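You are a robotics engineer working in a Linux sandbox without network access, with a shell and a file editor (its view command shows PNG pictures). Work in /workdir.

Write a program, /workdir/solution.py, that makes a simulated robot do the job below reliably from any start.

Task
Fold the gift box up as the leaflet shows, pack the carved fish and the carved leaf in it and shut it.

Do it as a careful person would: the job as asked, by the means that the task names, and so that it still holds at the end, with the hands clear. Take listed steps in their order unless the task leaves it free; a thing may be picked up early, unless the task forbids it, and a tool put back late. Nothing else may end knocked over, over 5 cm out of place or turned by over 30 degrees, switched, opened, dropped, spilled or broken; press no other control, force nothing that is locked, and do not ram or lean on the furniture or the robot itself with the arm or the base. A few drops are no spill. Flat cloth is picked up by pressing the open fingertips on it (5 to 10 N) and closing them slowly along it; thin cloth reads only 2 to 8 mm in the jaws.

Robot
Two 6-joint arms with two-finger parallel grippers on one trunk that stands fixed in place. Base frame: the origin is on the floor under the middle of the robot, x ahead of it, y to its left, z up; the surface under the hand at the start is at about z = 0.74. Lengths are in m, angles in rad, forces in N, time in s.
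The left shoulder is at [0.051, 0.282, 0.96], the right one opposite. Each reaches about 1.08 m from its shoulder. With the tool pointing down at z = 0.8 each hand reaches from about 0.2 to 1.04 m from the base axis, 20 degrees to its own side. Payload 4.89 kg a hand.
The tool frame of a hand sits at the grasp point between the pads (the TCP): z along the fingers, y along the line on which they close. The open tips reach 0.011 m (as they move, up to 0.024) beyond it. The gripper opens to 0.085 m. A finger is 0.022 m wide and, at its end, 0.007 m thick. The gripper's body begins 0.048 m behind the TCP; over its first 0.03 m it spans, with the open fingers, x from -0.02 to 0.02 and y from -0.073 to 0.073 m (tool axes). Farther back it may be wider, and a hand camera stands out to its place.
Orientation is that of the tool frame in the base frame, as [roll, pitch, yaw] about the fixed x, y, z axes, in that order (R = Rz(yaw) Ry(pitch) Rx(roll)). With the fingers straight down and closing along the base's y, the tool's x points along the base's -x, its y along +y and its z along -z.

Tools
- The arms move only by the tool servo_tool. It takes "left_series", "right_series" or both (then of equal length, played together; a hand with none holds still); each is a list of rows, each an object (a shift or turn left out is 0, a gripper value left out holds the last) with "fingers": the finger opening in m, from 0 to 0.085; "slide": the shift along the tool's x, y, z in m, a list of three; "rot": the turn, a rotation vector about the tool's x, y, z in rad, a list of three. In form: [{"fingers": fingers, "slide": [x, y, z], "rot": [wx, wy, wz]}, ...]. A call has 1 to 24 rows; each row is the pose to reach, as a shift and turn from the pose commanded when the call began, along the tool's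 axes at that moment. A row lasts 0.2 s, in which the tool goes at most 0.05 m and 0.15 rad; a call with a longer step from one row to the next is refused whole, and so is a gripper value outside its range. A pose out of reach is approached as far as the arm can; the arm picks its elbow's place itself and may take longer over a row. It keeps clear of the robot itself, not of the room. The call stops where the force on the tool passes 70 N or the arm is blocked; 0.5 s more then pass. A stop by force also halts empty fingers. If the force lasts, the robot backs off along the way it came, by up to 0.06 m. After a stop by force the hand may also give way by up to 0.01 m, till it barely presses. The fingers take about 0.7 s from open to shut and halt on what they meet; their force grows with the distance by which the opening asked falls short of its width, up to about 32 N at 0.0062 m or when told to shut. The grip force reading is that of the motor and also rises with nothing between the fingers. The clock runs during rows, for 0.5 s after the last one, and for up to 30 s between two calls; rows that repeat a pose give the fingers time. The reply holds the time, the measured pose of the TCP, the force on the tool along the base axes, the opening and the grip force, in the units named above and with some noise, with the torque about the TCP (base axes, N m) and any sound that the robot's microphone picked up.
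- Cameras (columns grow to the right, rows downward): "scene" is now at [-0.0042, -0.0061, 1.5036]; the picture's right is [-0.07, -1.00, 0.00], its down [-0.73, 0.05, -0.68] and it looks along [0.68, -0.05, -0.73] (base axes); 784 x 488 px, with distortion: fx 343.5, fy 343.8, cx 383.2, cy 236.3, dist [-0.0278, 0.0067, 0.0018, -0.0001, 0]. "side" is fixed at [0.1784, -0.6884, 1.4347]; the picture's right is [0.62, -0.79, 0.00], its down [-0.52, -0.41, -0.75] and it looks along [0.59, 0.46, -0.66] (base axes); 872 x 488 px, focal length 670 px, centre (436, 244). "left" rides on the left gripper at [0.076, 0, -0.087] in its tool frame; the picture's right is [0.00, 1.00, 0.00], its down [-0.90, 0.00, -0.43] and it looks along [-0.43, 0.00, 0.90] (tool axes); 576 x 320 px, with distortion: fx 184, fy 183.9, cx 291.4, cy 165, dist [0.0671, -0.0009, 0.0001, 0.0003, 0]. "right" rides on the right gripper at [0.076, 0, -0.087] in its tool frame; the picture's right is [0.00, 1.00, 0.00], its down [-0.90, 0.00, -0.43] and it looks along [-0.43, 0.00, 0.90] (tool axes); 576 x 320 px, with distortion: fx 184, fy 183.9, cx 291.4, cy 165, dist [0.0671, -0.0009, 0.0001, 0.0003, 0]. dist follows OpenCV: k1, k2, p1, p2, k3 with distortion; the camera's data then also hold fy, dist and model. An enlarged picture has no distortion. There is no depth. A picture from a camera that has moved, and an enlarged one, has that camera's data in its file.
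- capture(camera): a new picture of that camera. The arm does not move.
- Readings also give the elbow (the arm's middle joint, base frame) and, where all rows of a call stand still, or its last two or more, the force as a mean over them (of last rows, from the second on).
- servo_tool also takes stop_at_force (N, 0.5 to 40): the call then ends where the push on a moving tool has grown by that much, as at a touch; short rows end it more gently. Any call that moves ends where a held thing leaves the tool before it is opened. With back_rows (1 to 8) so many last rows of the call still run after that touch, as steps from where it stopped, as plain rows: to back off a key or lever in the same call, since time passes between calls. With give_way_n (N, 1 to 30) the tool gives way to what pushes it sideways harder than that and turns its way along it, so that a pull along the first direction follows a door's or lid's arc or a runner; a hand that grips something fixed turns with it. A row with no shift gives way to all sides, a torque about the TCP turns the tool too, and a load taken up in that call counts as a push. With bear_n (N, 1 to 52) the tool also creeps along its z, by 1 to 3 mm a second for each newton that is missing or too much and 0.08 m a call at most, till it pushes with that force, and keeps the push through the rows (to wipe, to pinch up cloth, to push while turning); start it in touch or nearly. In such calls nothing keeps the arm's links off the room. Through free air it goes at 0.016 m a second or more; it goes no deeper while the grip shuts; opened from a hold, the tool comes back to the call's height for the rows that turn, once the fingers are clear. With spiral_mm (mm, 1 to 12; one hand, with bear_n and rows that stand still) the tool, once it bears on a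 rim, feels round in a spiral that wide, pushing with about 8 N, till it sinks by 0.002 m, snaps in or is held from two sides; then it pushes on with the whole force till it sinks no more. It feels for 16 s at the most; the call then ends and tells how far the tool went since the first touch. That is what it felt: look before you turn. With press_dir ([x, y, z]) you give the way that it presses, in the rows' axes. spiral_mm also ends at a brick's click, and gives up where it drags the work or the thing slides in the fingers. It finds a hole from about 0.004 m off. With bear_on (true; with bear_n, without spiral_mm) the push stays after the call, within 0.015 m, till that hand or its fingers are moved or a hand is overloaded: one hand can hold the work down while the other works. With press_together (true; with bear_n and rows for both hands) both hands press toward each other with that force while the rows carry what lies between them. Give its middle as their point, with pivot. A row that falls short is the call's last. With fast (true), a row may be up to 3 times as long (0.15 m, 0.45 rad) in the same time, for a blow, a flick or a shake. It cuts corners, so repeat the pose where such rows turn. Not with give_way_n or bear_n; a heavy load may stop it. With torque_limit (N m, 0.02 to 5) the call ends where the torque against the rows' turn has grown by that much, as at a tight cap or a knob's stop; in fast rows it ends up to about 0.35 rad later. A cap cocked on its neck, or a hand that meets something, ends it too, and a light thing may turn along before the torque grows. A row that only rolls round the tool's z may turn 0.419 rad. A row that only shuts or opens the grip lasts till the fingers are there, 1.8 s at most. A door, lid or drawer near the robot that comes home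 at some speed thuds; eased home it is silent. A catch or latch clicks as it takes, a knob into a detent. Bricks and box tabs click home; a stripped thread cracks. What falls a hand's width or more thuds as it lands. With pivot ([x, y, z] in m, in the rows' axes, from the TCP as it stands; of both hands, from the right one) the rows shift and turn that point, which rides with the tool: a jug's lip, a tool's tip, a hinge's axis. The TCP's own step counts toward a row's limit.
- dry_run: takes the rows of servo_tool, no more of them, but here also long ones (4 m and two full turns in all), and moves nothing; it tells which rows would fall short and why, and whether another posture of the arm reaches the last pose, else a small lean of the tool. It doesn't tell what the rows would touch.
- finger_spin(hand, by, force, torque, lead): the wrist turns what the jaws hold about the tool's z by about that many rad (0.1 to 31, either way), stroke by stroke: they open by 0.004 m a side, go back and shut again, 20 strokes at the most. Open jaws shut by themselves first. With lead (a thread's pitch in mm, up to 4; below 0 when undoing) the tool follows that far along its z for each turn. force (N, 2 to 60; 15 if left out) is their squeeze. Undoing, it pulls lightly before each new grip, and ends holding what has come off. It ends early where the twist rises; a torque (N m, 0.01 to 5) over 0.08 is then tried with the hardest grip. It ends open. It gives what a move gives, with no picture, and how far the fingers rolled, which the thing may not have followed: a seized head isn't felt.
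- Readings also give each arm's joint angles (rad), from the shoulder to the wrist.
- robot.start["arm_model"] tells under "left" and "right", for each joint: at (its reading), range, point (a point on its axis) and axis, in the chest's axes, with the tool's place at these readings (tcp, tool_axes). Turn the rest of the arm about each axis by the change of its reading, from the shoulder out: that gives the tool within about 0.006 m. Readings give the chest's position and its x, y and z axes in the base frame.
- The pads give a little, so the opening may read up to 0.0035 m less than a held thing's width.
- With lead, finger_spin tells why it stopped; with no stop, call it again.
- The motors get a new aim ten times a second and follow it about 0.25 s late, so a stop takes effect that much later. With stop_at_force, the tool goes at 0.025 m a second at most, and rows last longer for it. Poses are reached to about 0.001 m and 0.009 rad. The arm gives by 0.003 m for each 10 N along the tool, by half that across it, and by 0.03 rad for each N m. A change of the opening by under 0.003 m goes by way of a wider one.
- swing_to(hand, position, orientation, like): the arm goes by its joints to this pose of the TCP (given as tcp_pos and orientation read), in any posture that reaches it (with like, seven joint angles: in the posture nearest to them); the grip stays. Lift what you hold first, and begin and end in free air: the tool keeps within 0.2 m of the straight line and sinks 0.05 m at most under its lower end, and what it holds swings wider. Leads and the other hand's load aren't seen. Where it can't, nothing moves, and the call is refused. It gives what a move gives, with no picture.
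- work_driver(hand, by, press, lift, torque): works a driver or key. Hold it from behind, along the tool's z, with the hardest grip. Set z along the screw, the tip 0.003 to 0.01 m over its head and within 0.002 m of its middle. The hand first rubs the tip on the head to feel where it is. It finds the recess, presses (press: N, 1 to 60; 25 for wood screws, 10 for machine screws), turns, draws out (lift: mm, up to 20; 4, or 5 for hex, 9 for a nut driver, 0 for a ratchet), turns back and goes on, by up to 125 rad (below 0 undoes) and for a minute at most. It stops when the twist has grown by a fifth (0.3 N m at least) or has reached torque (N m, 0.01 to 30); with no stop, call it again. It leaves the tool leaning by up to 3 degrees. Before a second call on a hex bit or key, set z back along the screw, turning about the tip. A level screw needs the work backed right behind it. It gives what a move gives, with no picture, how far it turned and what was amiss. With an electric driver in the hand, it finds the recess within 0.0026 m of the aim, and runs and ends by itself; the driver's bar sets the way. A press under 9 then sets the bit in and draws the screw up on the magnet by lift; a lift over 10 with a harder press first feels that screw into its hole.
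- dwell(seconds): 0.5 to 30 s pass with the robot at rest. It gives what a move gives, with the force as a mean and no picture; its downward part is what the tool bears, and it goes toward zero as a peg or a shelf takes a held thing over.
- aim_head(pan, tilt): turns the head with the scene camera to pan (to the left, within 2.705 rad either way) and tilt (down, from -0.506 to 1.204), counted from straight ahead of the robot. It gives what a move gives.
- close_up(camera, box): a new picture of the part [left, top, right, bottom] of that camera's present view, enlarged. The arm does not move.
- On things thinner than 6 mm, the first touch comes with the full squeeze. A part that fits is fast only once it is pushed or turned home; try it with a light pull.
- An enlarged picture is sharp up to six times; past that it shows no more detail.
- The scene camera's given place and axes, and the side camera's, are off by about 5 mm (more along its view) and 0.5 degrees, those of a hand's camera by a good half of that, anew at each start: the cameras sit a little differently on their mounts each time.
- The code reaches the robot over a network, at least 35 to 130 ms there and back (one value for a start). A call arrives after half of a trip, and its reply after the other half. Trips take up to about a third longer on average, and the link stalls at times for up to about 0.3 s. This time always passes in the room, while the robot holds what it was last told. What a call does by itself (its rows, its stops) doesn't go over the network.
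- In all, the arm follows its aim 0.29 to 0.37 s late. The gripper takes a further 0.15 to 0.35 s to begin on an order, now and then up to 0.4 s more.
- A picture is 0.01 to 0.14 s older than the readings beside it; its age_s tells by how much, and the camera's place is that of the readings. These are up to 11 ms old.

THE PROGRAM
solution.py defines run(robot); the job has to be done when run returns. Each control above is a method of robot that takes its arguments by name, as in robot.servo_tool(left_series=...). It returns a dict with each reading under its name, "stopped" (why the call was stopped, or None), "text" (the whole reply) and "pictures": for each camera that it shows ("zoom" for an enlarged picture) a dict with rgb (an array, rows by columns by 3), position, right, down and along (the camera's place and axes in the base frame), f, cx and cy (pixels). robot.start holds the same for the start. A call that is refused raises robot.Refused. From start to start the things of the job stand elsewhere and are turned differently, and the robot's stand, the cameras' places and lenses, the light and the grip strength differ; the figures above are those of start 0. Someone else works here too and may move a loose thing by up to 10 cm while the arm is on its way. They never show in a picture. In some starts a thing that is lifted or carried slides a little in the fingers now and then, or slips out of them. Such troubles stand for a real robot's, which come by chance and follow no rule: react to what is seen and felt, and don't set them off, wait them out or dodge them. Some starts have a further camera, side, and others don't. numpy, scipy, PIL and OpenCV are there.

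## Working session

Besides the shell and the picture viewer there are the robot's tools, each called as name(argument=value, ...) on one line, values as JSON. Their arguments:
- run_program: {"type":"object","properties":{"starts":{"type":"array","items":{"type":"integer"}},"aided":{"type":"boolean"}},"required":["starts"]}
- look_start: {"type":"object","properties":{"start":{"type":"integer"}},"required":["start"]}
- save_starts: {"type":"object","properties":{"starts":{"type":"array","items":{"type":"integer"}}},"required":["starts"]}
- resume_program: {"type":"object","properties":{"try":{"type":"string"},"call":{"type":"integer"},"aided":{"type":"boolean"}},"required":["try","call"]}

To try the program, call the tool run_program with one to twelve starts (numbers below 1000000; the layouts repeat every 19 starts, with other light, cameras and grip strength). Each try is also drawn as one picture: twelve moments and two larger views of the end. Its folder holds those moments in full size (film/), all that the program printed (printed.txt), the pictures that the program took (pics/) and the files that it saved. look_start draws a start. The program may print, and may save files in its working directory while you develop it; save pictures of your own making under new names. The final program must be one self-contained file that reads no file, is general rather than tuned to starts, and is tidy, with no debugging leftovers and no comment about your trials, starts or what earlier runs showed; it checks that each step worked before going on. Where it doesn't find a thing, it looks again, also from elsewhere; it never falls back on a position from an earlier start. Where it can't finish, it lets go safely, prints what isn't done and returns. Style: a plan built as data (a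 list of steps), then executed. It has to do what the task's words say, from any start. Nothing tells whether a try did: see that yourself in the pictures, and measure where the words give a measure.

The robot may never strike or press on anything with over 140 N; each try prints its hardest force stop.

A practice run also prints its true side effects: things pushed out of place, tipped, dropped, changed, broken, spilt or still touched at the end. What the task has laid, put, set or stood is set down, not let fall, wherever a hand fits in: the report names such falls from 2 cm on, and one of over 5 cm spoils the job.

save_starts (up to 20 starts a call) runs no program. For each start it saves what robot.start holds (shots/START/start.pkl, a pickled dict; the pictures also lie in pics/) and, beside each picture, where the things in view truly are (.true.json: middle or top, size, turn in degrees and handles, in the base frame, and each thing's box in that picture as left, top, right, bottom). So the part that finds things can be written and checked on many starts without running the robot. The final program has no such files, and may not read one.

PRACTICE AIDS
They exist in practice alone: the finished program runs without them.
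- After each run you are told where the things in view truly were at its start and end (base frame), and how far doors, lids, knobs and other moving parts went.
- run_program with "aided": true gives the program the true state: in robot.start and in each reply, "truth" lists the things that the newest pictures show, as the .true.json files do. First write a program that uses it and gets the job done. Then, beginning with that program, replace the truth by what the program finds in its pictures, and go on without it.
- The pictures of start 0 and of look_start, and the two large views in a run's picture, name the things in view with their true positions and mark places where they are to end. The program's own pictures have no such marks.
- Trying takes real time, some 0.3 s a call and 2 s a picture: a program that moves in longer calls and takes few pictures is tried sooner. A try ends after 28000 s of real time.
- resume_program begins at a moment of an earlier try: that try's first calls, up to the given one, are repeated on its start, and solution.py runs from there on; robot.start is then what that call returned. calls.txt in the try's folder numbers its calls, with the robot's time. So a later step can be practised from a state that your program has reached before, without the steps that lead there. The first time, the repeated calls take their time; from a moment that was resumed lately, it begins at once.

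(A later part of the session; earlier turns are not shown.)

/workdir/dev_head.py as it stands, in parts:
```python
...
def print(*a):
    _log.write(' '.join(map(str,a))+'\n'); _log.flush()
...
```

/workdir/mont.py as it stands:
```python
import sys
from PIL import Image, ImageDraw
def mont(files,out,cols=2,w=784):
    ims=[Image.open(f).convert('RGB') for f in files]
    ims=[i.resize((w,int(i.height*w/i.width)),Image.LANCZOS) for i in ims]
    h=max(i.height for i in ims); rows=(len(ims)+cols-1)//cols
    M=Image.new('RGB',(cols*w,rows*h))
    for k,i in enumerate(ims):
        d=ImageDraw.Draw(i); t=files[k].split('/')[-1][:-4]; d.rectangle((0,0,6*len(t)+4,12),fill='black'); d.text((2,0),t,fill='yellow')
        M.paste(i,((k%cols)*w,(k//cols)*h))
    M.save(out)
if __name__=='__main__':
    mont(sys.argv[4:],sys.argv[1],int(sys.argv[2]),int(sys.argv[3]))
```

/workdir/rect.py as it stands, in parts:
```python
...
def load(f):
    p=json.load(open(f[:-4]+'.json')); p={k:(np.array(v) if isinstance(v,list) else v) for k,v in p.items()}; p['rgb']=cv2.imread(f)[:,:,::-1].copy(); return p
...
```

```bash
cd /workdir && cat src/a_base.py src/d_fold.py
```

```text
"""Fold the gift box as its leaflet shows, pack the carved fish and leaf, and shut it.

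Lengths are in mm and angles in degrees; they are converted where the robot is called.
The box frame has its origin on the table under the middle of the box's floor, with x
toward its right side, y toward its lid and z up.
"""
import re
from collections import namedtuple

import cv2
import numpy as np
from scipy import ndimage, optimize
from scipy.spatial.transform import Rotation

EX, EY, EZ = np.eye(3)
HANDS = ("left", "right")
SIGN = {"left": -1, "right": 1}
OTHER = {"left": "right", "right": "left"}

PAD_HALF = 11.0         # half the width of a fingertip
PAD_THICK = 7.0
FULL_GAP = 85.0
STIFFNESS = 2.1         # N for each mm by which a hand is kept from its aim

Pose = namedtuple("Pose", "p R gap")


class StepFailed(Exception):
    """A step did not have the result that it should have."""


# ---------------------------------------------------------------- geometry

def unit(v):
    return np.asarray(v, float) / np.linalg.norm(v)


def turn(axis, degrees):
    return Rotation.from_rotvec(unit(axis) * np.radians(degrees)).as_matrix()


def sin(degrees):
    return np.sin(np.radians(degrees))


def cos(degrees):
    return np.cos(np.radians(degrees))


def wrap(degrees):
    return (degrees + 180) % 360 - 180


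def span(first, last, step):
    """Evenly spaced values from first to last, at most step apart."""
    return np.linspace(first, last, int(np.ceil(abs(last - first) / step)) + 1)


def pointing_down(heading):
    """Tool axes with the fingers straight down and the hand camera toward heading."""
    return turn(EZ, heading) @ np.diag([1.0, -1.0, -1.0])


def tip_reach(gap):
    """How far the fingertips stand beyond the TCP; they swing on links as they open."""
    return np.sqrt(57.5 ** 2 - (gap / 2 - 5.7) ** 2) - 33.1


def tip_pose(point, R, gap=0.0, corner=(0.0, 0.0)):
    """The pose that puts a point of the fingertips' end plane (tool x, y) at point."""
    return Pose(np.asarray(point, float) - R @ [corner[0], corner[1], tip_reach(gap)], R, gap)


class Frame:
    """An upright frame: a place and a turn about the vertical."""

    def __init__(self, origin, yaw):
        self.origin, self.yaw, self.R = np.array(origin, float), float(yaw), turn(EZ, yaw)

    def world(self, points):
        return self.origin + np.asarray(points, float) @ self.R.T

    def local(self, points):
        return (np.asarray(points, float) - self.origin) @ self.R

    def shifted(self, by):
        return Frame(self.world(by), self.yaw)

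    def pose(self, point, R, gap=0.0, corner=(0.0, 0.0)):
        return tip_pose(self.world(point), self.R @ R, gap, corner)


# ---------------------------------------------------------------- arms

class Arms:
    """Plays absolute poses through servo_tool and keeps the newest readings."""

    def __init__(self, robot):
        self.robot = robot
        self.reply = robot.start
        self.heard = ""
        self.aim = {hand: self.measured(hand) for hand in HANDS}

    def measured(self, hand):
        R = Rotation.from_euler("xyz", self.reply[hand + "_orientation"]).as_matrix()
        return Pose(1000 * np.array(self.reply[hand + "_tcp_pos"]), R, min(self.gap(hand), FULL_GAP))

    def gap(self, hand):
        return 1000 * self.reply[hand + "_finger_gap"]

    def tip(self, hand, corner=(0.0, 0.0)):
        pose = self.measured(hand)
        return pose.p + pose.R @ [corner[0], corner[1], tip_reach(pose.gap)]

    def force(self, hand):
        return np.array(self.reply.get(hand + "_mean force", self.reply[hand + "_wrist_force"]))

    def move(self, hand, poses, **options):
        self.move_both({hand: poses}, **options)

    def move_both(self, paths, step=40.0, settle=0, carrying=False, **options):
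        """Go through the poses, at most step mm a row, then stand still for settle rows."""
        rows = self._rows(paths, step)
        rows += rows[-1:] * settle
        while rows:
            count = int(np.ceil(len(rows) / np.ceil(len(rows) / 24)))
            stop = self._play(rows[:count], **options)
            if not stop:
                rows = rows[count:]
            elif "left the tool" in stop and not carrying:      # card sliding out of a loose pinch
                done = min(int(re.search(r"row (\d+)", stop).group(1)), len(rows) - 1)
                rows = self._rows({hand: [row[hand] for row in rows[done:]] for hand in paths}, step)
            else:
                raise StepFailed("a move was " + stop)

    def _play(self, rows, **options):
        series = {hand + "_series": [self._relative(hand, row[hand]) for row in rows] for hand in rows[0]}
        self.reply = self.robot.servo_tool(**series, **options)
        self.aim.update(rows[-1])
        self.heard += self.reply["text"]
        if self.reply["stopped"]:
            for hand in HANDS:
                self.take_aim(hand)
        return self.reply["stopped"]

    def take_aim(self, hand):
        """The robot has changed its commanded pose by itself; go on from where the hand is."""
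        self.aim[hand] = self.measured(hand)._replace(gap=self.aim[hand].gap)

    def press(self, hand, direction, newtons, reach=12.0):
        """Creep along direction until the hand pushes that hard; give the way that it went."""
        gone = 0.0
        for _ in range(12):
            lacking = newtons + self.force(hand) @ direction
            if abs(lacking) < 0.15 * newtons:
                return gone
            step = min(lacking / 2.8, 3.0)
            gone += step
            if gone > reach:
                break
            self.move(hand, [self.aim[hand]._replace(p=self.aim[hand].p + step * direction)], settle=2)
        raise StepFailed(f"the {hand} hand did not feel what it should press on")

    def set_gap(self, hand, gap, settle=0):
        self.move(hand, [self.aim[hand]._replace(gap=gap)], settle=settle)

    def raised(self, hand, by):
        return self.aim[hand]._replace(p=self.aim[hand].p + by * EZ)

    def _rows(self, paths, step):
        rows, last = [], {hand: self.aim[hand] for hand in paths}
        for i in range(max(map(len, paths.values()))):
            goal = {hand: path[min(i, len(path) - 1)] for hand, path in paths.items()}
            shift = {hand: goal[hand].p - last[hand].p for hand in paths}
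            spin = {hand: Rotation.from_matrix(goal[hand].R @ last[hand].R.T).as_rotvec() for hand in paths}
            count = max(1, *(int(np.ceil(max(np.linalg.norm(shift[hand]) / step,
                                             np.linalg.norm(spin[hand]) / 0.145))) for hand in paths))
            for part in np.arange(1, count + 1) / count:
                rows.append({hand: Pose(last[hand].p + part * shift[hand],
                                        Rotation.from_rotvec(part * spin[hand]).as_matrix() @ last[hand].R,
                                        goal[hand].gap) for hand in paths})
            last = goal
        return rows

    def _relative(self, hand, pose):
        aim = self.aim[hand]
        return {"slide": ((pose.p - aim.p) @ aim.R / 1000).tolist(),
                "rot": Rotation.from_matrix(aim.R.T @ pose.R).as_rotvec().tolist(),
                "fingers": float(np.clip(pose.gap, 0, FULL_GAP)) / 1000}


# ---------------------------------------------------------------- folding

MID = 1.5               # height of the creases of the floor
SIDE_X, WALL_Y, EAR_Y, WALL = 86.5, 66.5, 63.3, 45.0


def outward(hand):
    """Fingers down and closing along the box's y, the camera on the hand's own side."""
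    return pointing_down(90 - 90 * SIGN[hand])


def hold_floor(job, hand, x=40.0, y=0.0, lean=25.0, back=0.0):
    """Press the box's floor on the table with shut fingers that lean out of the other hand's way."""
    arms, s = job.arms, SIGN[hand]
    R = turn(EX, -back) @ turn(EY, lean * s) @ outward(hand)
    lowest = -np.sign(R[2, :2].round(3)) * (PAD_HALF, PAD_THICK)

    def at(z):
        return job.box.pose((s * x, y, z), R, 0, lowest)
    arms.move(hand, [at(70), at(8)])
    arms.move(hand, [at(-14)], step=5, settle=2)
    if arms.force(hand)[2] < 18:
        raise StepFailed("the floor of the box is not held down")
    note(job, 'hold', hand, (PAD_HALF, 0))
    aim = arms.aim[hand]
    arms.move(hand, [aim._replace(p=aim.p + arms.force(hand) * (1, 1, 0) / 2.9)], settle=2)
    note(job, 'hold', hand, (PAD_HALF, 0))


def lift_off(job, hand):
    job.arms.move(hand, [job.arms.raised(hand, 20), job.arms.raised(hand, 85)])


def raise_side(job, hand):
    arms, s = job.arms, SIGN[hand]
    corner = (-PAD_HALF, 0)

    def at(x, z):
        return job.box.pose((s * x, 0, z), outward(hand), 0, corner)

    def arc(radius, angle):
        return at(SIDE_X + radius * cos(angle) + MID * sin(angle), MID + radius * sin(angle) - MID * cos(angle))
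    arms.move(hand, [at(139, 70), at(139, 6)])
    arms.move(hand, [at(138, -1), at(124, -1.5)], step=3.5, settle=2)
    note(job, 'edge', hand, corner)
    arms.move(hand, [arc(37.5, a) for a in span(0, 60, 6)], settle=2)
    note(job, '60', hand, corner)
    arms.move(hand, [arc(np.interp(a, (60, 100, 135), (37.5, 39, 42)), a) for a in span(68, 138, 8)], settle=2)
    arms.move(hand, [arc(42, a) for a in span(144, 176, 6)], settle=2)
    note(job, 'flat', hand, corner)
    arms.move(hand, [arc(42, 140), arc(44, 115), at(75, 50), at(80, 70)], step=12)


def fold_ear(job, hand, end, shut=0):
    """end is -1 for the front ear and 1 for the back one."""
    arms, s = job.arms, SIGN[hand]
    R = pointing_down(-90)

    def at(x, y, z=18, gap=36):
        return job.box.pose((s * x, end * y, z), R, gap)
    arms.move(hand, [at(164, 98, 70), at(164, 98)])
    arms.move(hand, [at(84, 98), at(74, 85), at(74, 66), at(72.5, 58), at(72.5, 42)], step=12, settle=2)
    note(job, 'swept', hand, look=hand=='right' and end==1)
    arms.move(hand, [at(75, 42, gap=22)] * 2 + [at(79, 42, gap=shut)] * 2 + [at(81, 42, gap=shut)], settle=2)
    note(job, 'pinched', hand)
    arms.move(hand, [at(80, 42, gap=18)] * 3 + [at(76, 42, gap=26)] * 2 + [at(72.5, 42)] * 2)
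    arms.move(hand, [at(72.5, 58), at(74, 80), at(74, 85, 70)], step=20)


def front_pose(job, y, z, lean, gap=FULL_GAP, depth=0.0):
    """The right hand astride the front wall; (y, z) is on the outer pad, depth from its tip."""
    R = turn(EX, lean) @ outward("right")
    return job.box.pose((15, y, z) + depth * R[:, 2], R, gap, (0, gap / 2))


def crease_front(job):
    arms, hand = job.arms, "right"
    c = (0, 42.5)

    def about_foot(angle, lean, radius=93):
        return front_pose(job, -WALL_Y - radius * cos(angle), radius * sin(angle), lean, 48, 15)

    def about_top(angle, radius, depth):
        return front_pose(job, -111 - radius * cos(angle) - MID * sin(angle), 7 + radius * sin(angle) - MID * cos(angle), 0, 48, depth)
    start = about_foot(0, 30, 105)
    arms.move(hand, [start._replace(p=start.p + 90 * EZ), start])
    arms.move(hand, [about_foot(a, 30) for a in span(0, 20, 5)] + [about_foot(20, k) for k in span(24, 0, 8)], step=9, settle=2)
    note(job, '20', hand, c)
    arms.move(hand, [about_top(a, 49, 15) for a in span(36, 60, 8)], settle=2)
    note(job, '60', hand, c)
    arms.move(hand, [about_top(a, 49, 15) for a in span(68, 88, 8)], settle=2)
    note(job, '88', hand, c)
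    arms.move(hand, [about_top(a, 34, 0) for a in span(96, 136, 9)], settle=2)
    note(job, '130', hand, c)
    arms.move(hand, [front_pose(job, -112, 42, 0, 48), front_pose(job, -125, 62, 0, 48)], step=20, settle=2)
    note(job, 'free', hand, c)


def raise_front(job):
    arms, hand = job.arms, "right"
    c = (0, 42.5)

    def about_foot(angle, radius, lean=50):
        return front_pose(job, -WALL_Y - radius * cos(angle), MID + radius * sin(angle), lean)
    arms.move(hand, [front_pose(job, -125 - 35 * k, 62 - 22 * k, 50 * k) for k in span(0, 1, 0.16)] + [front_pose(job, -125, -4, 50), about_foot(-7, 44)])
    arms.move(hand, [about_foot(a, np.interp(a, (30, 80), (43, 39))) for a in span(0, 84, 8)], settle=2)
    note(job, '86', hand, c, pic=['side'])


def roll_front(job):
    arms, hand = job.arms, "right"
    arms.move(hand, [front_pose(job, -70, 39, 50, g) for g in span(80, 42, 5.5)], settle=1)
    arms.move(hand, [front_pose(job, -70, 39, k, 42) for k in span(43, 0, 8)]
              + [front_pose(job, -69, z, 0, gap) for z, gap in ((32, 42), (26, 38), (20, 34), (15, 30), (11, 26), (9, 26))], step=4, settle=2)
    arms.heard = ""
    arms.move(hand, [front_pose(job, -68, 9, 0, 19)._replace(gap=0)], settle=3)
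    for _ in range(4):
        for lean in (14, -5):
            arms.move(hand, [front_pose(job, -68, 9, lean, max(arms.gap(hand) - 6, 10))._replace(gap=0)], settle=1)
            note(job, f'lean {lean}', hand)
        if arms.gap(hand) < 11:
            break
    arms.move(hand, [front_pose(job, -68, 9, 0, 10)._replace(gap=0)], settle=1)
    arms.set_gap(hand, 26, settle=3)
    lift_off(job, hand)


def hold_rim(job, hand, x, lean):
    arms, s = job.arms, SIGN[hand]

    def at(z):
        return job.box.pose((s * x, -63, z), turn(EY, lean * s) @ outward(hand), 0, (PAD_HALF, 0))
    arms.move(hand, [at(85), at(55)], settle=1)
    arms.move(hand, [at(40)], step=5, settle=2)
    note(job, 'rim', hand, (PAD_HALF, 0))
```

```bash
cd /workdir && cat src/e_lid.py src/z_main.py dev_head.py dev_tail.py
```

```text
# ---------------------------------------------------------------- the lid

LID, WING_X = 123.0, 82.3


def on_back(radius, angle, behind=0.0):
    """(y, z) on the unbent back wall and lid when they are raised by angle."""
    return WALL_Y + radius * cos(angle) + behind * sin(angle), MID + radius * sin(angle) - behind * cos(angle)


def astride_front(job, hand, z, gap, tilt=0.0):
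    """The jaws astride the front wall, the box tilted by that much about its front edge."""
    s, tip = SIGN[hand], turn(EX, tilt)
    point = (0, -68, tilt / 13) + tip @ (s * 40, 68 - 63.1, z)
    return job.box.pose(point, tip @ turn(EY, 35 * s) @ outward(hand), gap)


def grip_front(job, hand):
    arms = job.arms
    arms.move(hand, [astride_front(job, hand, z, 40) for z in (85, 60, 25)])
    arms.set_gap(hand, 0, settle=3)
    note(job, 'gripped', hand)
    if not 6 < arms.gap(hand) < 12.5:
        raise StepFailed("the front wall is not in the jaws")


def let_go(job, hand):
    job.arms.set_gap(hand, 40, settle=2)
    lift_off(job, hand)


def at_wing(job, hand, x, y, z, gap, swing=0.0, pad=1, lean=45.0):
    """The leading corner of the rear pad (pad=1) or of the jaws' middle (0), x outside a wing's crease."""
    s = SIGN[hand]
    R = turn(EZ, -s * swing) @ turn(EY, lean * s) @ outward(hand)
    return job.box.pose((s * (WING_X + x), y, z), R, gap, (-PAD_HALF, -s * pad * gap / 2))


def raise_back(job, hand):
    arms, holder = job.arms, OTHER[hand]
    c = (-11, -SIGN[hand] * 42.5)
    arms.move(hand, [at_wing(job, hand, 52, 190, z, FULL_GAP, lean=30) for z in (100, 50)])
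    arms.move(holder, [astride_front(job, holder, 25, 0, tilt) for tilt in (4, 9, 13)])
    note(job, 'tilted', HANDS, look=True)
    arms.move(hand, [at_wing(job, hand, x, 190, z, FULL_GAP, lean=30) for x, z in ((42, 22), (22, 15))], step=10)
    arms.move(holder, [astride_front(job, holder, 25, 0, tilt) for tilt in (9, 4, 0)], settle=2)
    note(job, 'down', HANDS, c)
    arms.move(hand, [at_wing(job, hand, 22, 175, 50, FULL_GAP)], settle=2)
    note(job, 'half', HANDS, c)


def reach_wing(job, hand):
    job.arms.move(hand, [at_wing(job, hand, x, 175, z, FULL_GAP) for x, z in ((70, 100), (55, 52), (22, 50))])


def fold_wing(job, hand):
    arms, s = job.arms, SIGN[hand]

    def at(x, y, z, swing, gap, pad=1):
        return at_wing(job, hand, x, y, z, gap, swing, pad)

    def pinched(angle, gap=0):
        return at(11 * cos(angle), WALL_Y + 4 - 11 * sin(angle), 116, angle, gap, 0)

    def behind(x, swing, gap):
        return at(x, WALL_Y + 5.5, 116, swing, gap)
    arms.move(hand, [at(22, *on_back(115, a, 1.5), 0, np.interp(a, (55, 85), (85, 24))) for a in span(32, 86, 6)] + [pinched(0, 20)], settle=2)
    note(job, 'upright', hand, (-11, 0), look=True)
    arms.move(hand, [pinched(0)], settle=3)
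    note(job, 'pinched', hand, (-11, 0))
    assert arms.gap(hand) > 0.8
    arms.move(hand, [pinched(a) for a in span(8, 115, 8.25)], settle=2)
    note(job, 'turned', hand, (-11, 0), pic=['side'])
    arms.move(hand, [pinched(a) for a in span(107, 58, 8.25)])
    arms.move(hand, [at(x, WALL_Y + y, 116, swing, gap) for x, y, swing, gap in
                     ((6, -4, 52, 12), (5, -2, 44, 22), (4, 1, 36, 32), (2, 4, 28, 42), (-2, 7, 20, 50), (-6, 7, 12, 58), (-9, 6, 4, 62))], settle=2)
    note(job, 'let go', hand, (-11, -s * 31))
    arms.move(hand, [behind(-9, a, 62) for a in span(-4, -50, 8)] + [behind(-9, -50, g) for g in span(57, 36, 5.5)], settle=2)
    note(job, 'around', hand, (-11, -s * 18))
    arms.move(hand, [behind(-9, a, 36) for a in span(-42, -18, 8)] + [behind(-10, -10, 32), behind(-12, -2, 32), behind(-26, 0, 32)], step=5, settle=2)
    note(job, 'rolled', hand, (-11, -s * 16))
    arms.move(hand, [behind(-26, 0, 14)._replace(gap=0)], settle=4)
    note(job, 'flat', hand, (-11, 0))
    arms.move(hand, [behind(-26, 0, 60)], settle=2)
    arms.move(hand, [at(-12, *on_back(115, a, 1.5), 0, 85) for a in span(80, 32, 8)] + [at(60, 172, 60, 0, 85)], settle=2)


def fold_flap(job, hand):
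    arms, s = job.arms, SIGN[hand]

    def at(y, z, lean, gap, pad):
        return job.box.pose((s * 25, y, z), turn(EX, lean) @ outward(hand), gap, (0, -s * pad * gap / 2))

    def pinched(raised, lean, gap=0):
        y, z = on_back(WALL + LID, raised)
        return at(y - 12 * sin(lean), z + 12 * cos(lean), lean, gap, 0)
    start = at(228, 118, 0, 85, 1)
    arms.move(hand, [arms.raised(hand, 130), start._replace(p=start.p + 70 * EZ), start])
    arms.move(hand, [at(*on_back(182, a, 1.5), 0, np.interp(a, (55, 85), (85, 24)), 1) for a in span(42, 86, 5)] + [pinched(88, -2, 20)], settle=2)
    note(job, 'upright', hand, look=True)
    arms.move(hand, [pinched(88, -2)], settle=3)
    note(job, 'pinched', hand)
    arms.move(hand, [pinched(88 - 38 * k, -2 + 60 * k) for k in span(0.1, 1, 0.1)], settle=2)
    note(job, 'turned', hand, pic=['side'])
    arms.move(hand, [pinched(50 - 4 * k, 58 - 50 * k) for k in span(0.15, 1, 0.15)])
    arms.set_gap(hand, 40, settle=2)
    lift_off(job, hand)


class Job:
    def __init__(self, robot):
        self.robot = robot
        self.arms = Arms(robot)
        self.box = None


def test_cage(job):
    arms, b = job.arms, job.box
    def both(fs, x, z): return {h: [f.pose((SIGN[h] * x, 25, z), outward(h), 50, (-PAD_HALF, 0)) for f in fs] for h in HANDS}
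    f = Frame(b.origin + (0, -60, 0), b.yaw)
    arms.move('right', [b.pose((0, 0, z), outward('right'), 85) for z in (70, 8, 3, -2, -2)] + [f.pose((0, 0, z), outward('right'), 85) for z in (-2, -2, 50)], step=25)
    true_box(job); b = job.box
    arms.move_both(both([b], 140, 70)); arms.move_both(both([b], 140, 8)); arms.move_both(both([b], 140, 0.6), step=4); 
    arms.move_both(both([b], 130.3, 0.6), step=3, settle=2); note(job, 'caged', HANDS, (-11, 0))
    goal = Frame((616, -70, 740), -90)
    fs = [Frame(b.origin + k * (goal.origin - b.origin), b.yaw + k * (goal.yaw - b.yaw)) for k in span(0, 1, 0.15)]
    arms.move_both(both(fs, 130.3, 0.6), settle=2); job.box = goal; note(job, 'moved', HANDS, (-11, 0))
    arms.move_both({h: both([goal], 138, 0.6)[h] + both([goal], 138, 70)[h] for h in HANDS}, step=20)


PLAN = [
    ("find", true_box, ()),
    ("drag", test_cage, ()),
    ("find", true_box, ()),
    ("hold", hold_floor, ("left",)),
    ("right side", raise_side, ("right",)),
    ("hold", hold_floor, ("right",)),
    ("lift", lift_off, ("left",)),
    ("find", true_box, ()),
    ("left side", raise_side, ("left",)),
    ("left back ear", fold_ear, ("left", 1, 0)),
    ("left front ear", fold_ear, ("left", -1, 19)),
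    ("hold", hold_floor, ("left", 40, 0)),
    ("lift", lift_off, ("right",)),
    ("right back ear", fold_ear, ("right", 1, 0)),
    ("right front ear", fold_ear, ("right", -1, 19)),
    ("find", true_box, ()),
    ("lift", lift_off, ("left",)),
    ("hold", hold_floor, ("left", 0, 32, 0, 35)),
    ("crease", crease_front, ()),
    ("front", raise_front, ()),
    ("roll", roll_front, ()),
    ("seat", hold_rim, ("right", 30, 15)),
    ("lift", lift_off, ("left",)),
    ("lift", lift_off, ("right",)),
    ("away", lambda job: job.arms.move('right', [job.box.pose((130, 0, 100), outward('right'))]), ()),
    ("away", lambda job: job.arms.move('left', [job.box.pose((-130, 100, 110), turn(EY, -30) @ outward('left'))]), ()),
    ("grip", grip_front, ("right",)),
    ("back", raise_back, ("left",)),
    ("left wing", fold_wing, ("left",)),
    ("away", lambda job: job.arms.move('left', [job.box.pose((-150, 0, 100), turn(EY, -35) @ outward('left'), 40)]), ()),
    ("grip", grip_front, ("left",)),
    ("let go", let_go, ("right",)),
    ("away", lambda job: job.arms.move('right', [job.box.pose((165, 0, 100), turn(EY, 35) @ outward('right'))]), ()),
    ("reach", reach_wing, ("right",)),
    ("right wing", fold_wing, ("right",)),
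    ("flap", fold_flap, ("right",)),
]
import pickle, base64, time, traceback
np.set_printoptions(precision=1,suppress=True,linewidth=200)
_log=open('log.txt','w')
def print(*a):
    _log.write(' '.join(map(str,a))+'\n'); _log.flush()
SHORT={'left side':'LS','right side':'RS','left front ear':'LFE','right front ear':'RFE','left back ear':'LBE','right back ear':'RBE','front wall':'FW','wall top':'WT','inner wall':'IW','back wall':'BW','lid':'LID','lid flap':'FLAP','left lid wing':'LW','right lid wing':'RW'}
SKIP=('t:','left_tcp','right_tcp','left_ori','right_ori','left_wrist_force:','right_wrist_force:','left_ft','right_ft','left_fi','right_fi','left_j','right_j','left_e','right_e','chest','head','left joints','right joints','left_mean','right_mean')
class Spy:
    def __init__(s,r,n=0): s._r=r; s.n=n; s.start=r.start; s.Refused=r.Refused; s.truth=r.start.get('truth'); s.cams={k:{a:b for a,b in v.items()} for k,v in r.start.get('pictures',{}).items()}
    def __getattr__(s,k):
        f=getattr(s._r,k)
        def call(**kw):
            s.n+=1; r=f(**kw)
            if r.get('truth'): s.truth=r['truth']
            s.cams.update(r.get('pictures',{}))
            ex=[l[:230] for l in r['text'].split('\n') if l and not l.startswith(SKIP)]
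            if ex and k not in('close_up','capture'): print('   >>',s.n,ex)
            return r
        return call
def _proj(p,X):
    d=np.asarray(X)/1000-p['position']; z=d@p['along']; return p['cx']+p['f']*(d@p['right'])/z,p['cy']+p['f']*(d@p['down'])/z,z
SIZE={'scene':(784,488),'side':(872,488),'left':(576,320),'right':(576,320)}
def snap(job,cam,X=(0,0,30),half=190,tag=''):
    r=job.robot
    if cam in HANDS: im=r.capture(camera=cam)['pictures'][cam]['rgb'][::-1,::-1]
    else:
        if cam not in r.cams: r.capture(camera=cam)
        u,v,z=_proj(r.cams[cam],job.box.world(X)); W,H=SIZE[cam]; w=min(W/2,half/1000*r.cams[cam]['f']/z); h=w*H/W
        u=np.clip(u,w,W-w); v=np.clip(v,h,H-h)
        im=r.close_up(camera=cam,box=[float(u-w),float(v-h),float(u+w),float(v+h)])['pictures']['zoom']['rgb']
    cv2.imwrite(f's{r.n:03d}_{cam}_{tag.replace(" ","_")}.png',im[:,:,::-1])
def truth_line(job):
    T={t['name']:t for t in job.robot.truth or []}
    if 'gift box' not in T or job.box is None: return ''
    b=T['gift box']
    if T.get('gift box inner wall',{'now':95}).get('now',0)>85: T={k:v for k,v in T.items() if not(('side' in k or 'ear' in k or 'front wall' in k or 'top' in k or 'inner' in k) and abs(v.get('now',0)-90)<(3 if 'side' in k else 6))}
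    return f"box{job.box.local(1000*np.array(b['centre'])).round().astype(int)} {wrap(b['yaw']-job.box.yaw):.0f}/{b.get('tilt')} "+' '.join(f"{v}{T['gift box '+k]['now']:.0f}" for k,v in SHORT.items() if abs(T.get('gift box '+k,{}).get('now',0))>1)
def note(job,tag,hand=None,corner=(0,0),look=False,pic=()):
    a=job.arms
    if look and LOOK: job.robot.capture(camera=look if isinstance(look,str) else 'scene')
    o=f"[{job.robot.n} {a.reply['t']:.0f}s] {tag}:"
    for h in ([hand] if isinstance(hand,str) else hand or []): o+=f" {h[0]} tip{job.box.local(a.tip(h,corner))} F{a.force(h)@job.box.R} g{a.gap(h):.1f}"
    print(o,truth_line(job))
    for cam in pic: snap(job,cam,tag=tag)
    if pic and LOOK: job.robot.capture(camera='scene')
def true_box(job):
    T={t['name']:t for t in job.robot.truth}; c=1000*np.array(T['gift box']['centre']); c[2]=740
    job.box=Frame(c,T['gift box']['yaw'])
def _save(job,i):
    d={k:v for k,v in job.__dict__.items() if k not in('robot','arms','eyes')}
    enc=lambda v:('F',v.origin,v.yaw) if isinstance(v,Frame) else v
    pickle.dump({'n':job.robot.n,'job':{k:enc(v) for k,v in d.items()},'aim':{h:tuple(p) for h,p in job.arms.aim.items()},'reply':{k:v for k,v in job.arms.reply.items() if k!='pictures'}},open(f'state{i:02d}.pkl','wb'))
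def run(robot):
    t0=time.time()
    if STATE:
        st=pickle.loads(base64.b64decode(STATE)); spy=Spy(robot,st['n']); spy.start={**st['reply'],**robot.start}; job=Job(spy)
        for k,v in st['job'].items(): setattr(job,k,Frame(v[1],v[2]) if isinstance(v,tuple) and len(v)==3 and isinstance(v[0],str) and v[0]=='F' else v)
        job.arms.aim={h:Pose(*p) for h,p in st['aim'].items()}
        for h in HANDS:
            if np.linalg.norm(job.arms.force(h))<1 and np.linalg.norm(job.arms.aim[h].p-job.arms.measured(h).p)>3: job.arms.take_aim(h); print('resync',h)
    else: job=Job(Spy(robot))
    for i,(name,f,args) in list(enumerate(PLAN))[FIRST:LAST]:
        try: f(job,*args)
        except Exception as e:
            print('FAILED',name,repr(e),traceback.extract_tb(e.__traceback__)[1].line[:90]); note(job,'failed',HANDS,pic=['scene','side']); break
        note(job,f'== {i} {name} done ({time.time()-t0:.0f})'); _save(job,i+1)
    else: note(job,'end',pic=['side'])
```

```bash
cd /workdir && ./L 2 700 && ls runs runs/024* pics | head -120
```

```text
15:20:16
runs/024_start18
resync left
[87 190s] == 25 away done (3): box[-1  1  2] 0/0 
[89 194s] gripped: r tip[ 39.4 -63.9  22.7] F[-0.   0.2  0.1] g9.7 box[-1  0  2] 0/0 
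[89 194s] == 26 grip done (8): box[-1  0  2] 0/0 
[92 197s] tilted: l tip[-144.1  146.5   44.4] F[ 0.1 -0.3 -0.2] g84.8 r tip[ 39.5 -69.2  25.4] F[-0.5  0.3  0.2] g9.7 box[ 0 -3 19] 0/13 BW-1
[94 201s] down: l tip[-104.1  189.2   15.1] F[-0.6  0.4 -1.1] g84.8 r tip[  30.5 -105.5   31.2] F[ 0.6 -0.1  0.3] g9.7 box[0 1 5] -1/1 BW9 LID6 LW2
[95 202s] half: l tip[-103.6  174.4   50.4] F[-0.5  0.3 -0.9] g84.8 r tip[  29.9 -105.7   31.2] F[ 0.6 -0.7  1. ] g9.7 box[-1  1  6] 0/2 BW19 LID10 LW5
[95 202s] == 27 back done (29): box[-1  1  6] 0/2 BW19 LID10 LW5
[97 205s] upright: l tip[-92.7  69.  116.3] F[-0.4  1.1  0.4] g20.2 box[-1  0  5] 0/1 BW78 LID8 LW2
[98 208s] pinched: l tip[-92.9  69.6 116.3] F[-0.2  1.2 -0.2] g3.1 box[-1 -1  4] 0/1 BW84 LID6
[99 212s] turned: l tip[-78.4  60.2 116.6] F[-2.2  2.   0.1] g3.1 box[0 0 4] 0/1 BW86 LID4 LW115
[104 217s] let go: l tip[-74.7  72.  117.4] F[-3.1  0.9  0.4] g62.9 box[2 1 4] -1/1 BW73 LID4 LW98
[105 220s] around: l tip[-74.6  72.1 117.8] F[-4.7  1.   0.8] g36.7 box[3 2 4] -2/2 BW75 LID5 LW88
[106 223s] rolled: l tip[-55.8  71.  116.6] F[-0.1  0.1  0.1] g32.5 box[0 0 4] 0/1 BW40 LW61
[107 225s] flat: l tip[-56.   64.3 116.4] F[-0.   0.2  0.1] g0.2 box[0 0 4] 0/1 BW40 LW61
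[109 229s] == 28 left wing done (98): box[-1  0  3] 0/1 BW22 LID-2 LW47
[109 229s] end: box[-1  0  3] 0/1 BW22 LID-2 LW47
pics:
a.png
b.png
m0.png
m1.png

runs:
002_start13
003_start13
004_start18
005_start18
006_start18
007_start18
008_start18
009_start18
010_start18
011_start18
012_start18
013_start18
014_start18
015_start18
016_start18
017_start18
018_start18
019_start18
020_start18
021_start18
022_start18
023_start18
024_start18

runs/024_start18:
calls.txt
film
film.png
log.txt
pics
printed.txt
s101_side_turned.png
s110_side_end.png
solution.py
state26.pkl
state27.pkl
state28.pkl
state29.pkl
```

View /workdir/start0/pics/000_scene.png

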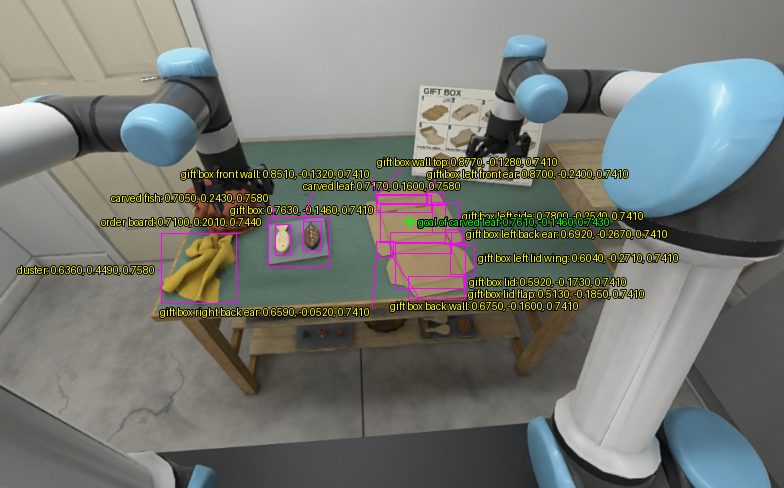

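View /workdir/pics/a.png

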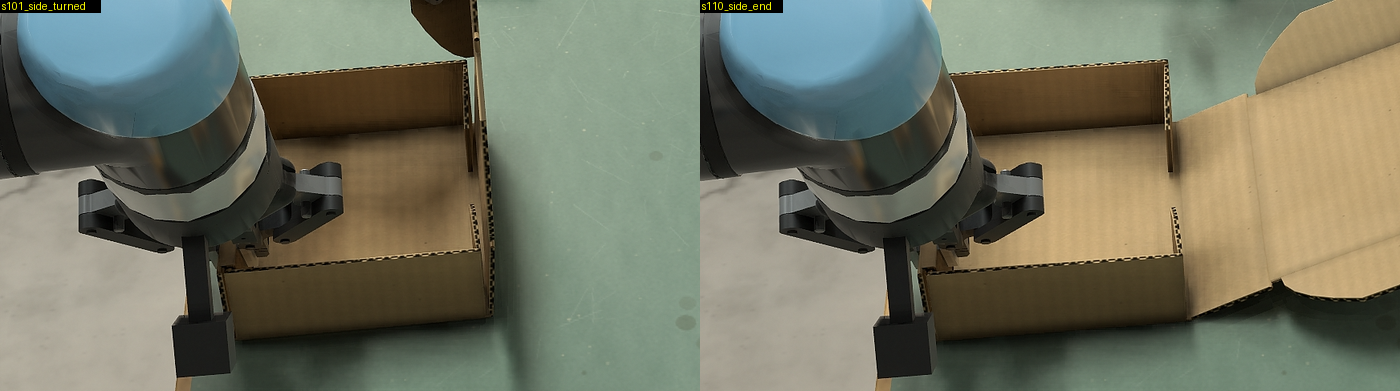

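```bash
cd /workdir && cat runs/024*/printed.txt | head -40; ls runs/002*/ runs/002*/pics runs/003*/pics | head -60; python3 - <<'E'
import json
t=json.load(open('shots/0/pics/000_scene.true.json')) if __import__('os').path.exists('shots/0/pics/000_scene.true.json') else None
import glob; print(glob.glob('shots/0/**',recursive=True))
for x in (t if isinstance(t,list) else t.get('things',t)): print(x)
E
```

```text
runs/002_start13/:
calls.txt
film
film.png
pics
printed.txt
solution.py

runs/002_start13/pics:
000_left.json
000_left.png
000_right.json
000_right.png
000_scene.json
000_scene.png
000_side.json
000_side.png
003_scene.json
003_scene.png
004_zoom.json
004_zoom.png
005_zoom.json
005_zoom.png
006_zoom.json
006_zoom.png
007_zoom.json
007_zoom.png
008_zoom.json
008_zoom.png
009_zoom.json
009_zoom.png
012_right.json
012_right.png

runs/003_start13/pics:
000_left.json
000_left.png
000_right.json
000_right.png
000_scene.json
000_scene.png
000_side.json
000_side.png
002_right.json
002_right.png
003_zoom.json
003_zoom.png
005_right.json
005_right.png
006_zoom.json
006_zoom.png
009_right.json
009_right.png
010_zoom.json
010_zoom.png
012_left.json
012_left.png
013_zoom.json
013_zoom.png
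016_zoom.json
['shots/0/', 'shots/0/start.pkl', 'shots/0/pics', 'shots/0/pics/000_scene.png', 'shots/0/pics/000_left.json', 'shots/0/pics/000_left.png', 'shots/0/pics/000_side.true.json', 'shots/0/pics/000_scene.json', 'shots/0/pics/000_scene.true.json', 'shots/0/pics/000_right.true.json', 'shots/0/pics/000_right.png', 'shots/0/pics/000_left.true.json', 'shots/0/pics/000_side.json', 'shots/0/pics/000_right.json', 'shots/0/pics/000_side.png']
{'name': 'gift box', 'centre': [0.763, -0.146, 0.741], 'size': [0.173, 0.133, 0.003], 'yaw': 99.0, 'tilt': 0, 'foot_top_z': [0.74, 0.743], 'box': [380, 204, 445, 242]}
{'name': 'carved fish', 'centre': [0.705, 0.243, 0.758], 'size': [0.11, 0.041, 0.019], 'yaw': -173.0, 'tilt': 0, 'foot_top_z': [0.749, 0.768], 'box': [275, 224, 290, 255]}
{'name': 'gift box inside', 'top': [0.761, -0.146, 0.743], 'size': [0.146, 0.096], 'yaw': 99.0}
{'name': 'carved leaf', 'centre': [0.717, 0.16, 0.758], 'size': [0.109, 0.05, 0.018], 'yaw': -173.0, 'tilt': 0, 'foot_top_z': [0.749, 0.767], 'box': [303, 221, 321, 250]}
{'name': 'gift box left back ear', 'centre': [0.692, -0.267, 0.741], 'handles': [[0.672, -0.261, 0.741]], 'moves': 'turns', 'axis': [-0.15, 0.99, 0.0], 'pivot': [0.717, -0.264, 0.741], 'now': 0.0, 'shut_open': [90.0, 0.0], 'box': [445, 229, 462, 244]}
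{'name': 'gift box left lid wing', 'centre': [0.604, -0.271, 0.741], 'handles': [[0.596, -0.284, 0.741]], 'moves': 'turns', 'axis': [-0.99, -0.15, 0.0], 'pivot': [0.604, -0.254, 0.741], 'now': 0.0, 'shut_open': [90.0, 0.0], 'box': [450, 245, 474, 274]}
{'name': 'gift box left side', 'centre': [0.78, -0.254, 0.741], 'moves': 'turns', 'axis': [-0.99, -0.15, 0.0], 'pivot': [0.776, -0.231, 0.741], 'now': 0.0, 'shut_open': [90.0, 0.0], 'box': [432, 202, 458, 232]}
{'name': 'gift box back wall', 'centre': [0.675, -0.16, 0.741], 'moves': 'turns', 'axis': [-0.15, 0.99, 0.0], 'pivot': [0.697, -0.156, 0.741], 'now': -0.0, 'shut_open': [90.0, 0.0], 'box': [390, 232, 451, 253]}
{'name': 'gift box lid', 'centre': [0.592, -0.173, 0.741], 'moves': 'turns', 'axis': [-0.15, 0.99, 0.0], 'pivot': [0.653, -0.163, 0.741], 'now': -0.0, 'shut_open': [90.0, 0.0], 'box': [395, 243, 465, 288]}
{'name': 'gift box left front ear', 'centre': [0.87, -0.24, 0.741], 'handles': [[0.891, -0.227, 0.741]], 'moves': 'turns', 'axis': [0.15, -0.99, 0.0], 'pivot': [0.842, -0.245, 0.741], 'now': -0.0, 'shut_open': [90.0, 0.0], 'box': [427, 192, 443, 205]}
{'name': 'order board', 'centre': [0.71, 0.201, 0.744], 'size': [0.16, 0.17, 0.009], 'yaw': -173.0, 'tilt': 0, 'foot_top_z': [0.74, 0.749], 'box': [268, 217, 329, 266]}
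{'name': 'gift box lid flap', 'centre': [0.513, -0.185, 0.741], 'handles': [[0.503, -0.187, 0.741]], 'moves': 'turns', 'axis': [-0.15, 0.99, 0.0], 'pivot': [0.531, -0.182, 0.741], 'now': 0.0, 'shut_open': [90.0, 0.0], 'box': [408, 276, 464, 299]}
{'name': 'duster', 'centre': [0.636, 0.449, 0.758], 'corners': [[0.51, 0.388, 0.741], [0.738, 0.393, 0.753], [0.713, 0.52, 0.741], [0.55, 0.54, 0.754]], 'top_z': 0.801, 'own_corners': [[0.697, 0.512, 0.741], [0.738, 0.393, 0.753], [0.51, 0.388, 0.741], [0.594, 0.556, 0.741]], 'lies_open': 0.34, 'box': [161, 233, 236, 303]}
{'name': 'gift box front wall', 'centre': [0.851, -0.132, 0.741], 'moves': 'turns', 'axis': [0.15, -0.99, 0.0], 'pivot': [0.829, -0.136, 0.741], 'now': -0.0, 'shut_open': [90.0, 0.0], 'box': [376, 195, 431, 212]}
{'name': 'gift box wall top', 'centre': [0.877, -0.128, 0.741], 'moves': 'turns', 'axis': [0.15, -0.99, 0.0], 'pivot': [0.873, -0.129, 0.741], 'now': -0.0, 'shut_open': [90.0, 0.0], 'box': [377, 194, 426, 203]}
{'name': 'gift box right back ear', 'centre': [0.659, -0.052, 0.741], 'handles': [[0.641, -0.059, 0.741]], 'moves': 'turns', 'axis': [-0.15, 0.99, 0.0], 'pivot': [0.684, -0.047, 0.741], 'now': 0.0, 'shut_open': [90.0, 0.0], 'box': [376, 241, 393, 257]}
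```

```bash
cd /workdir && python3 mont.py pics/b.png 2 700 runs/002_start13/pics/00[5-8]_zoom.png
```

```text
(no output)
```

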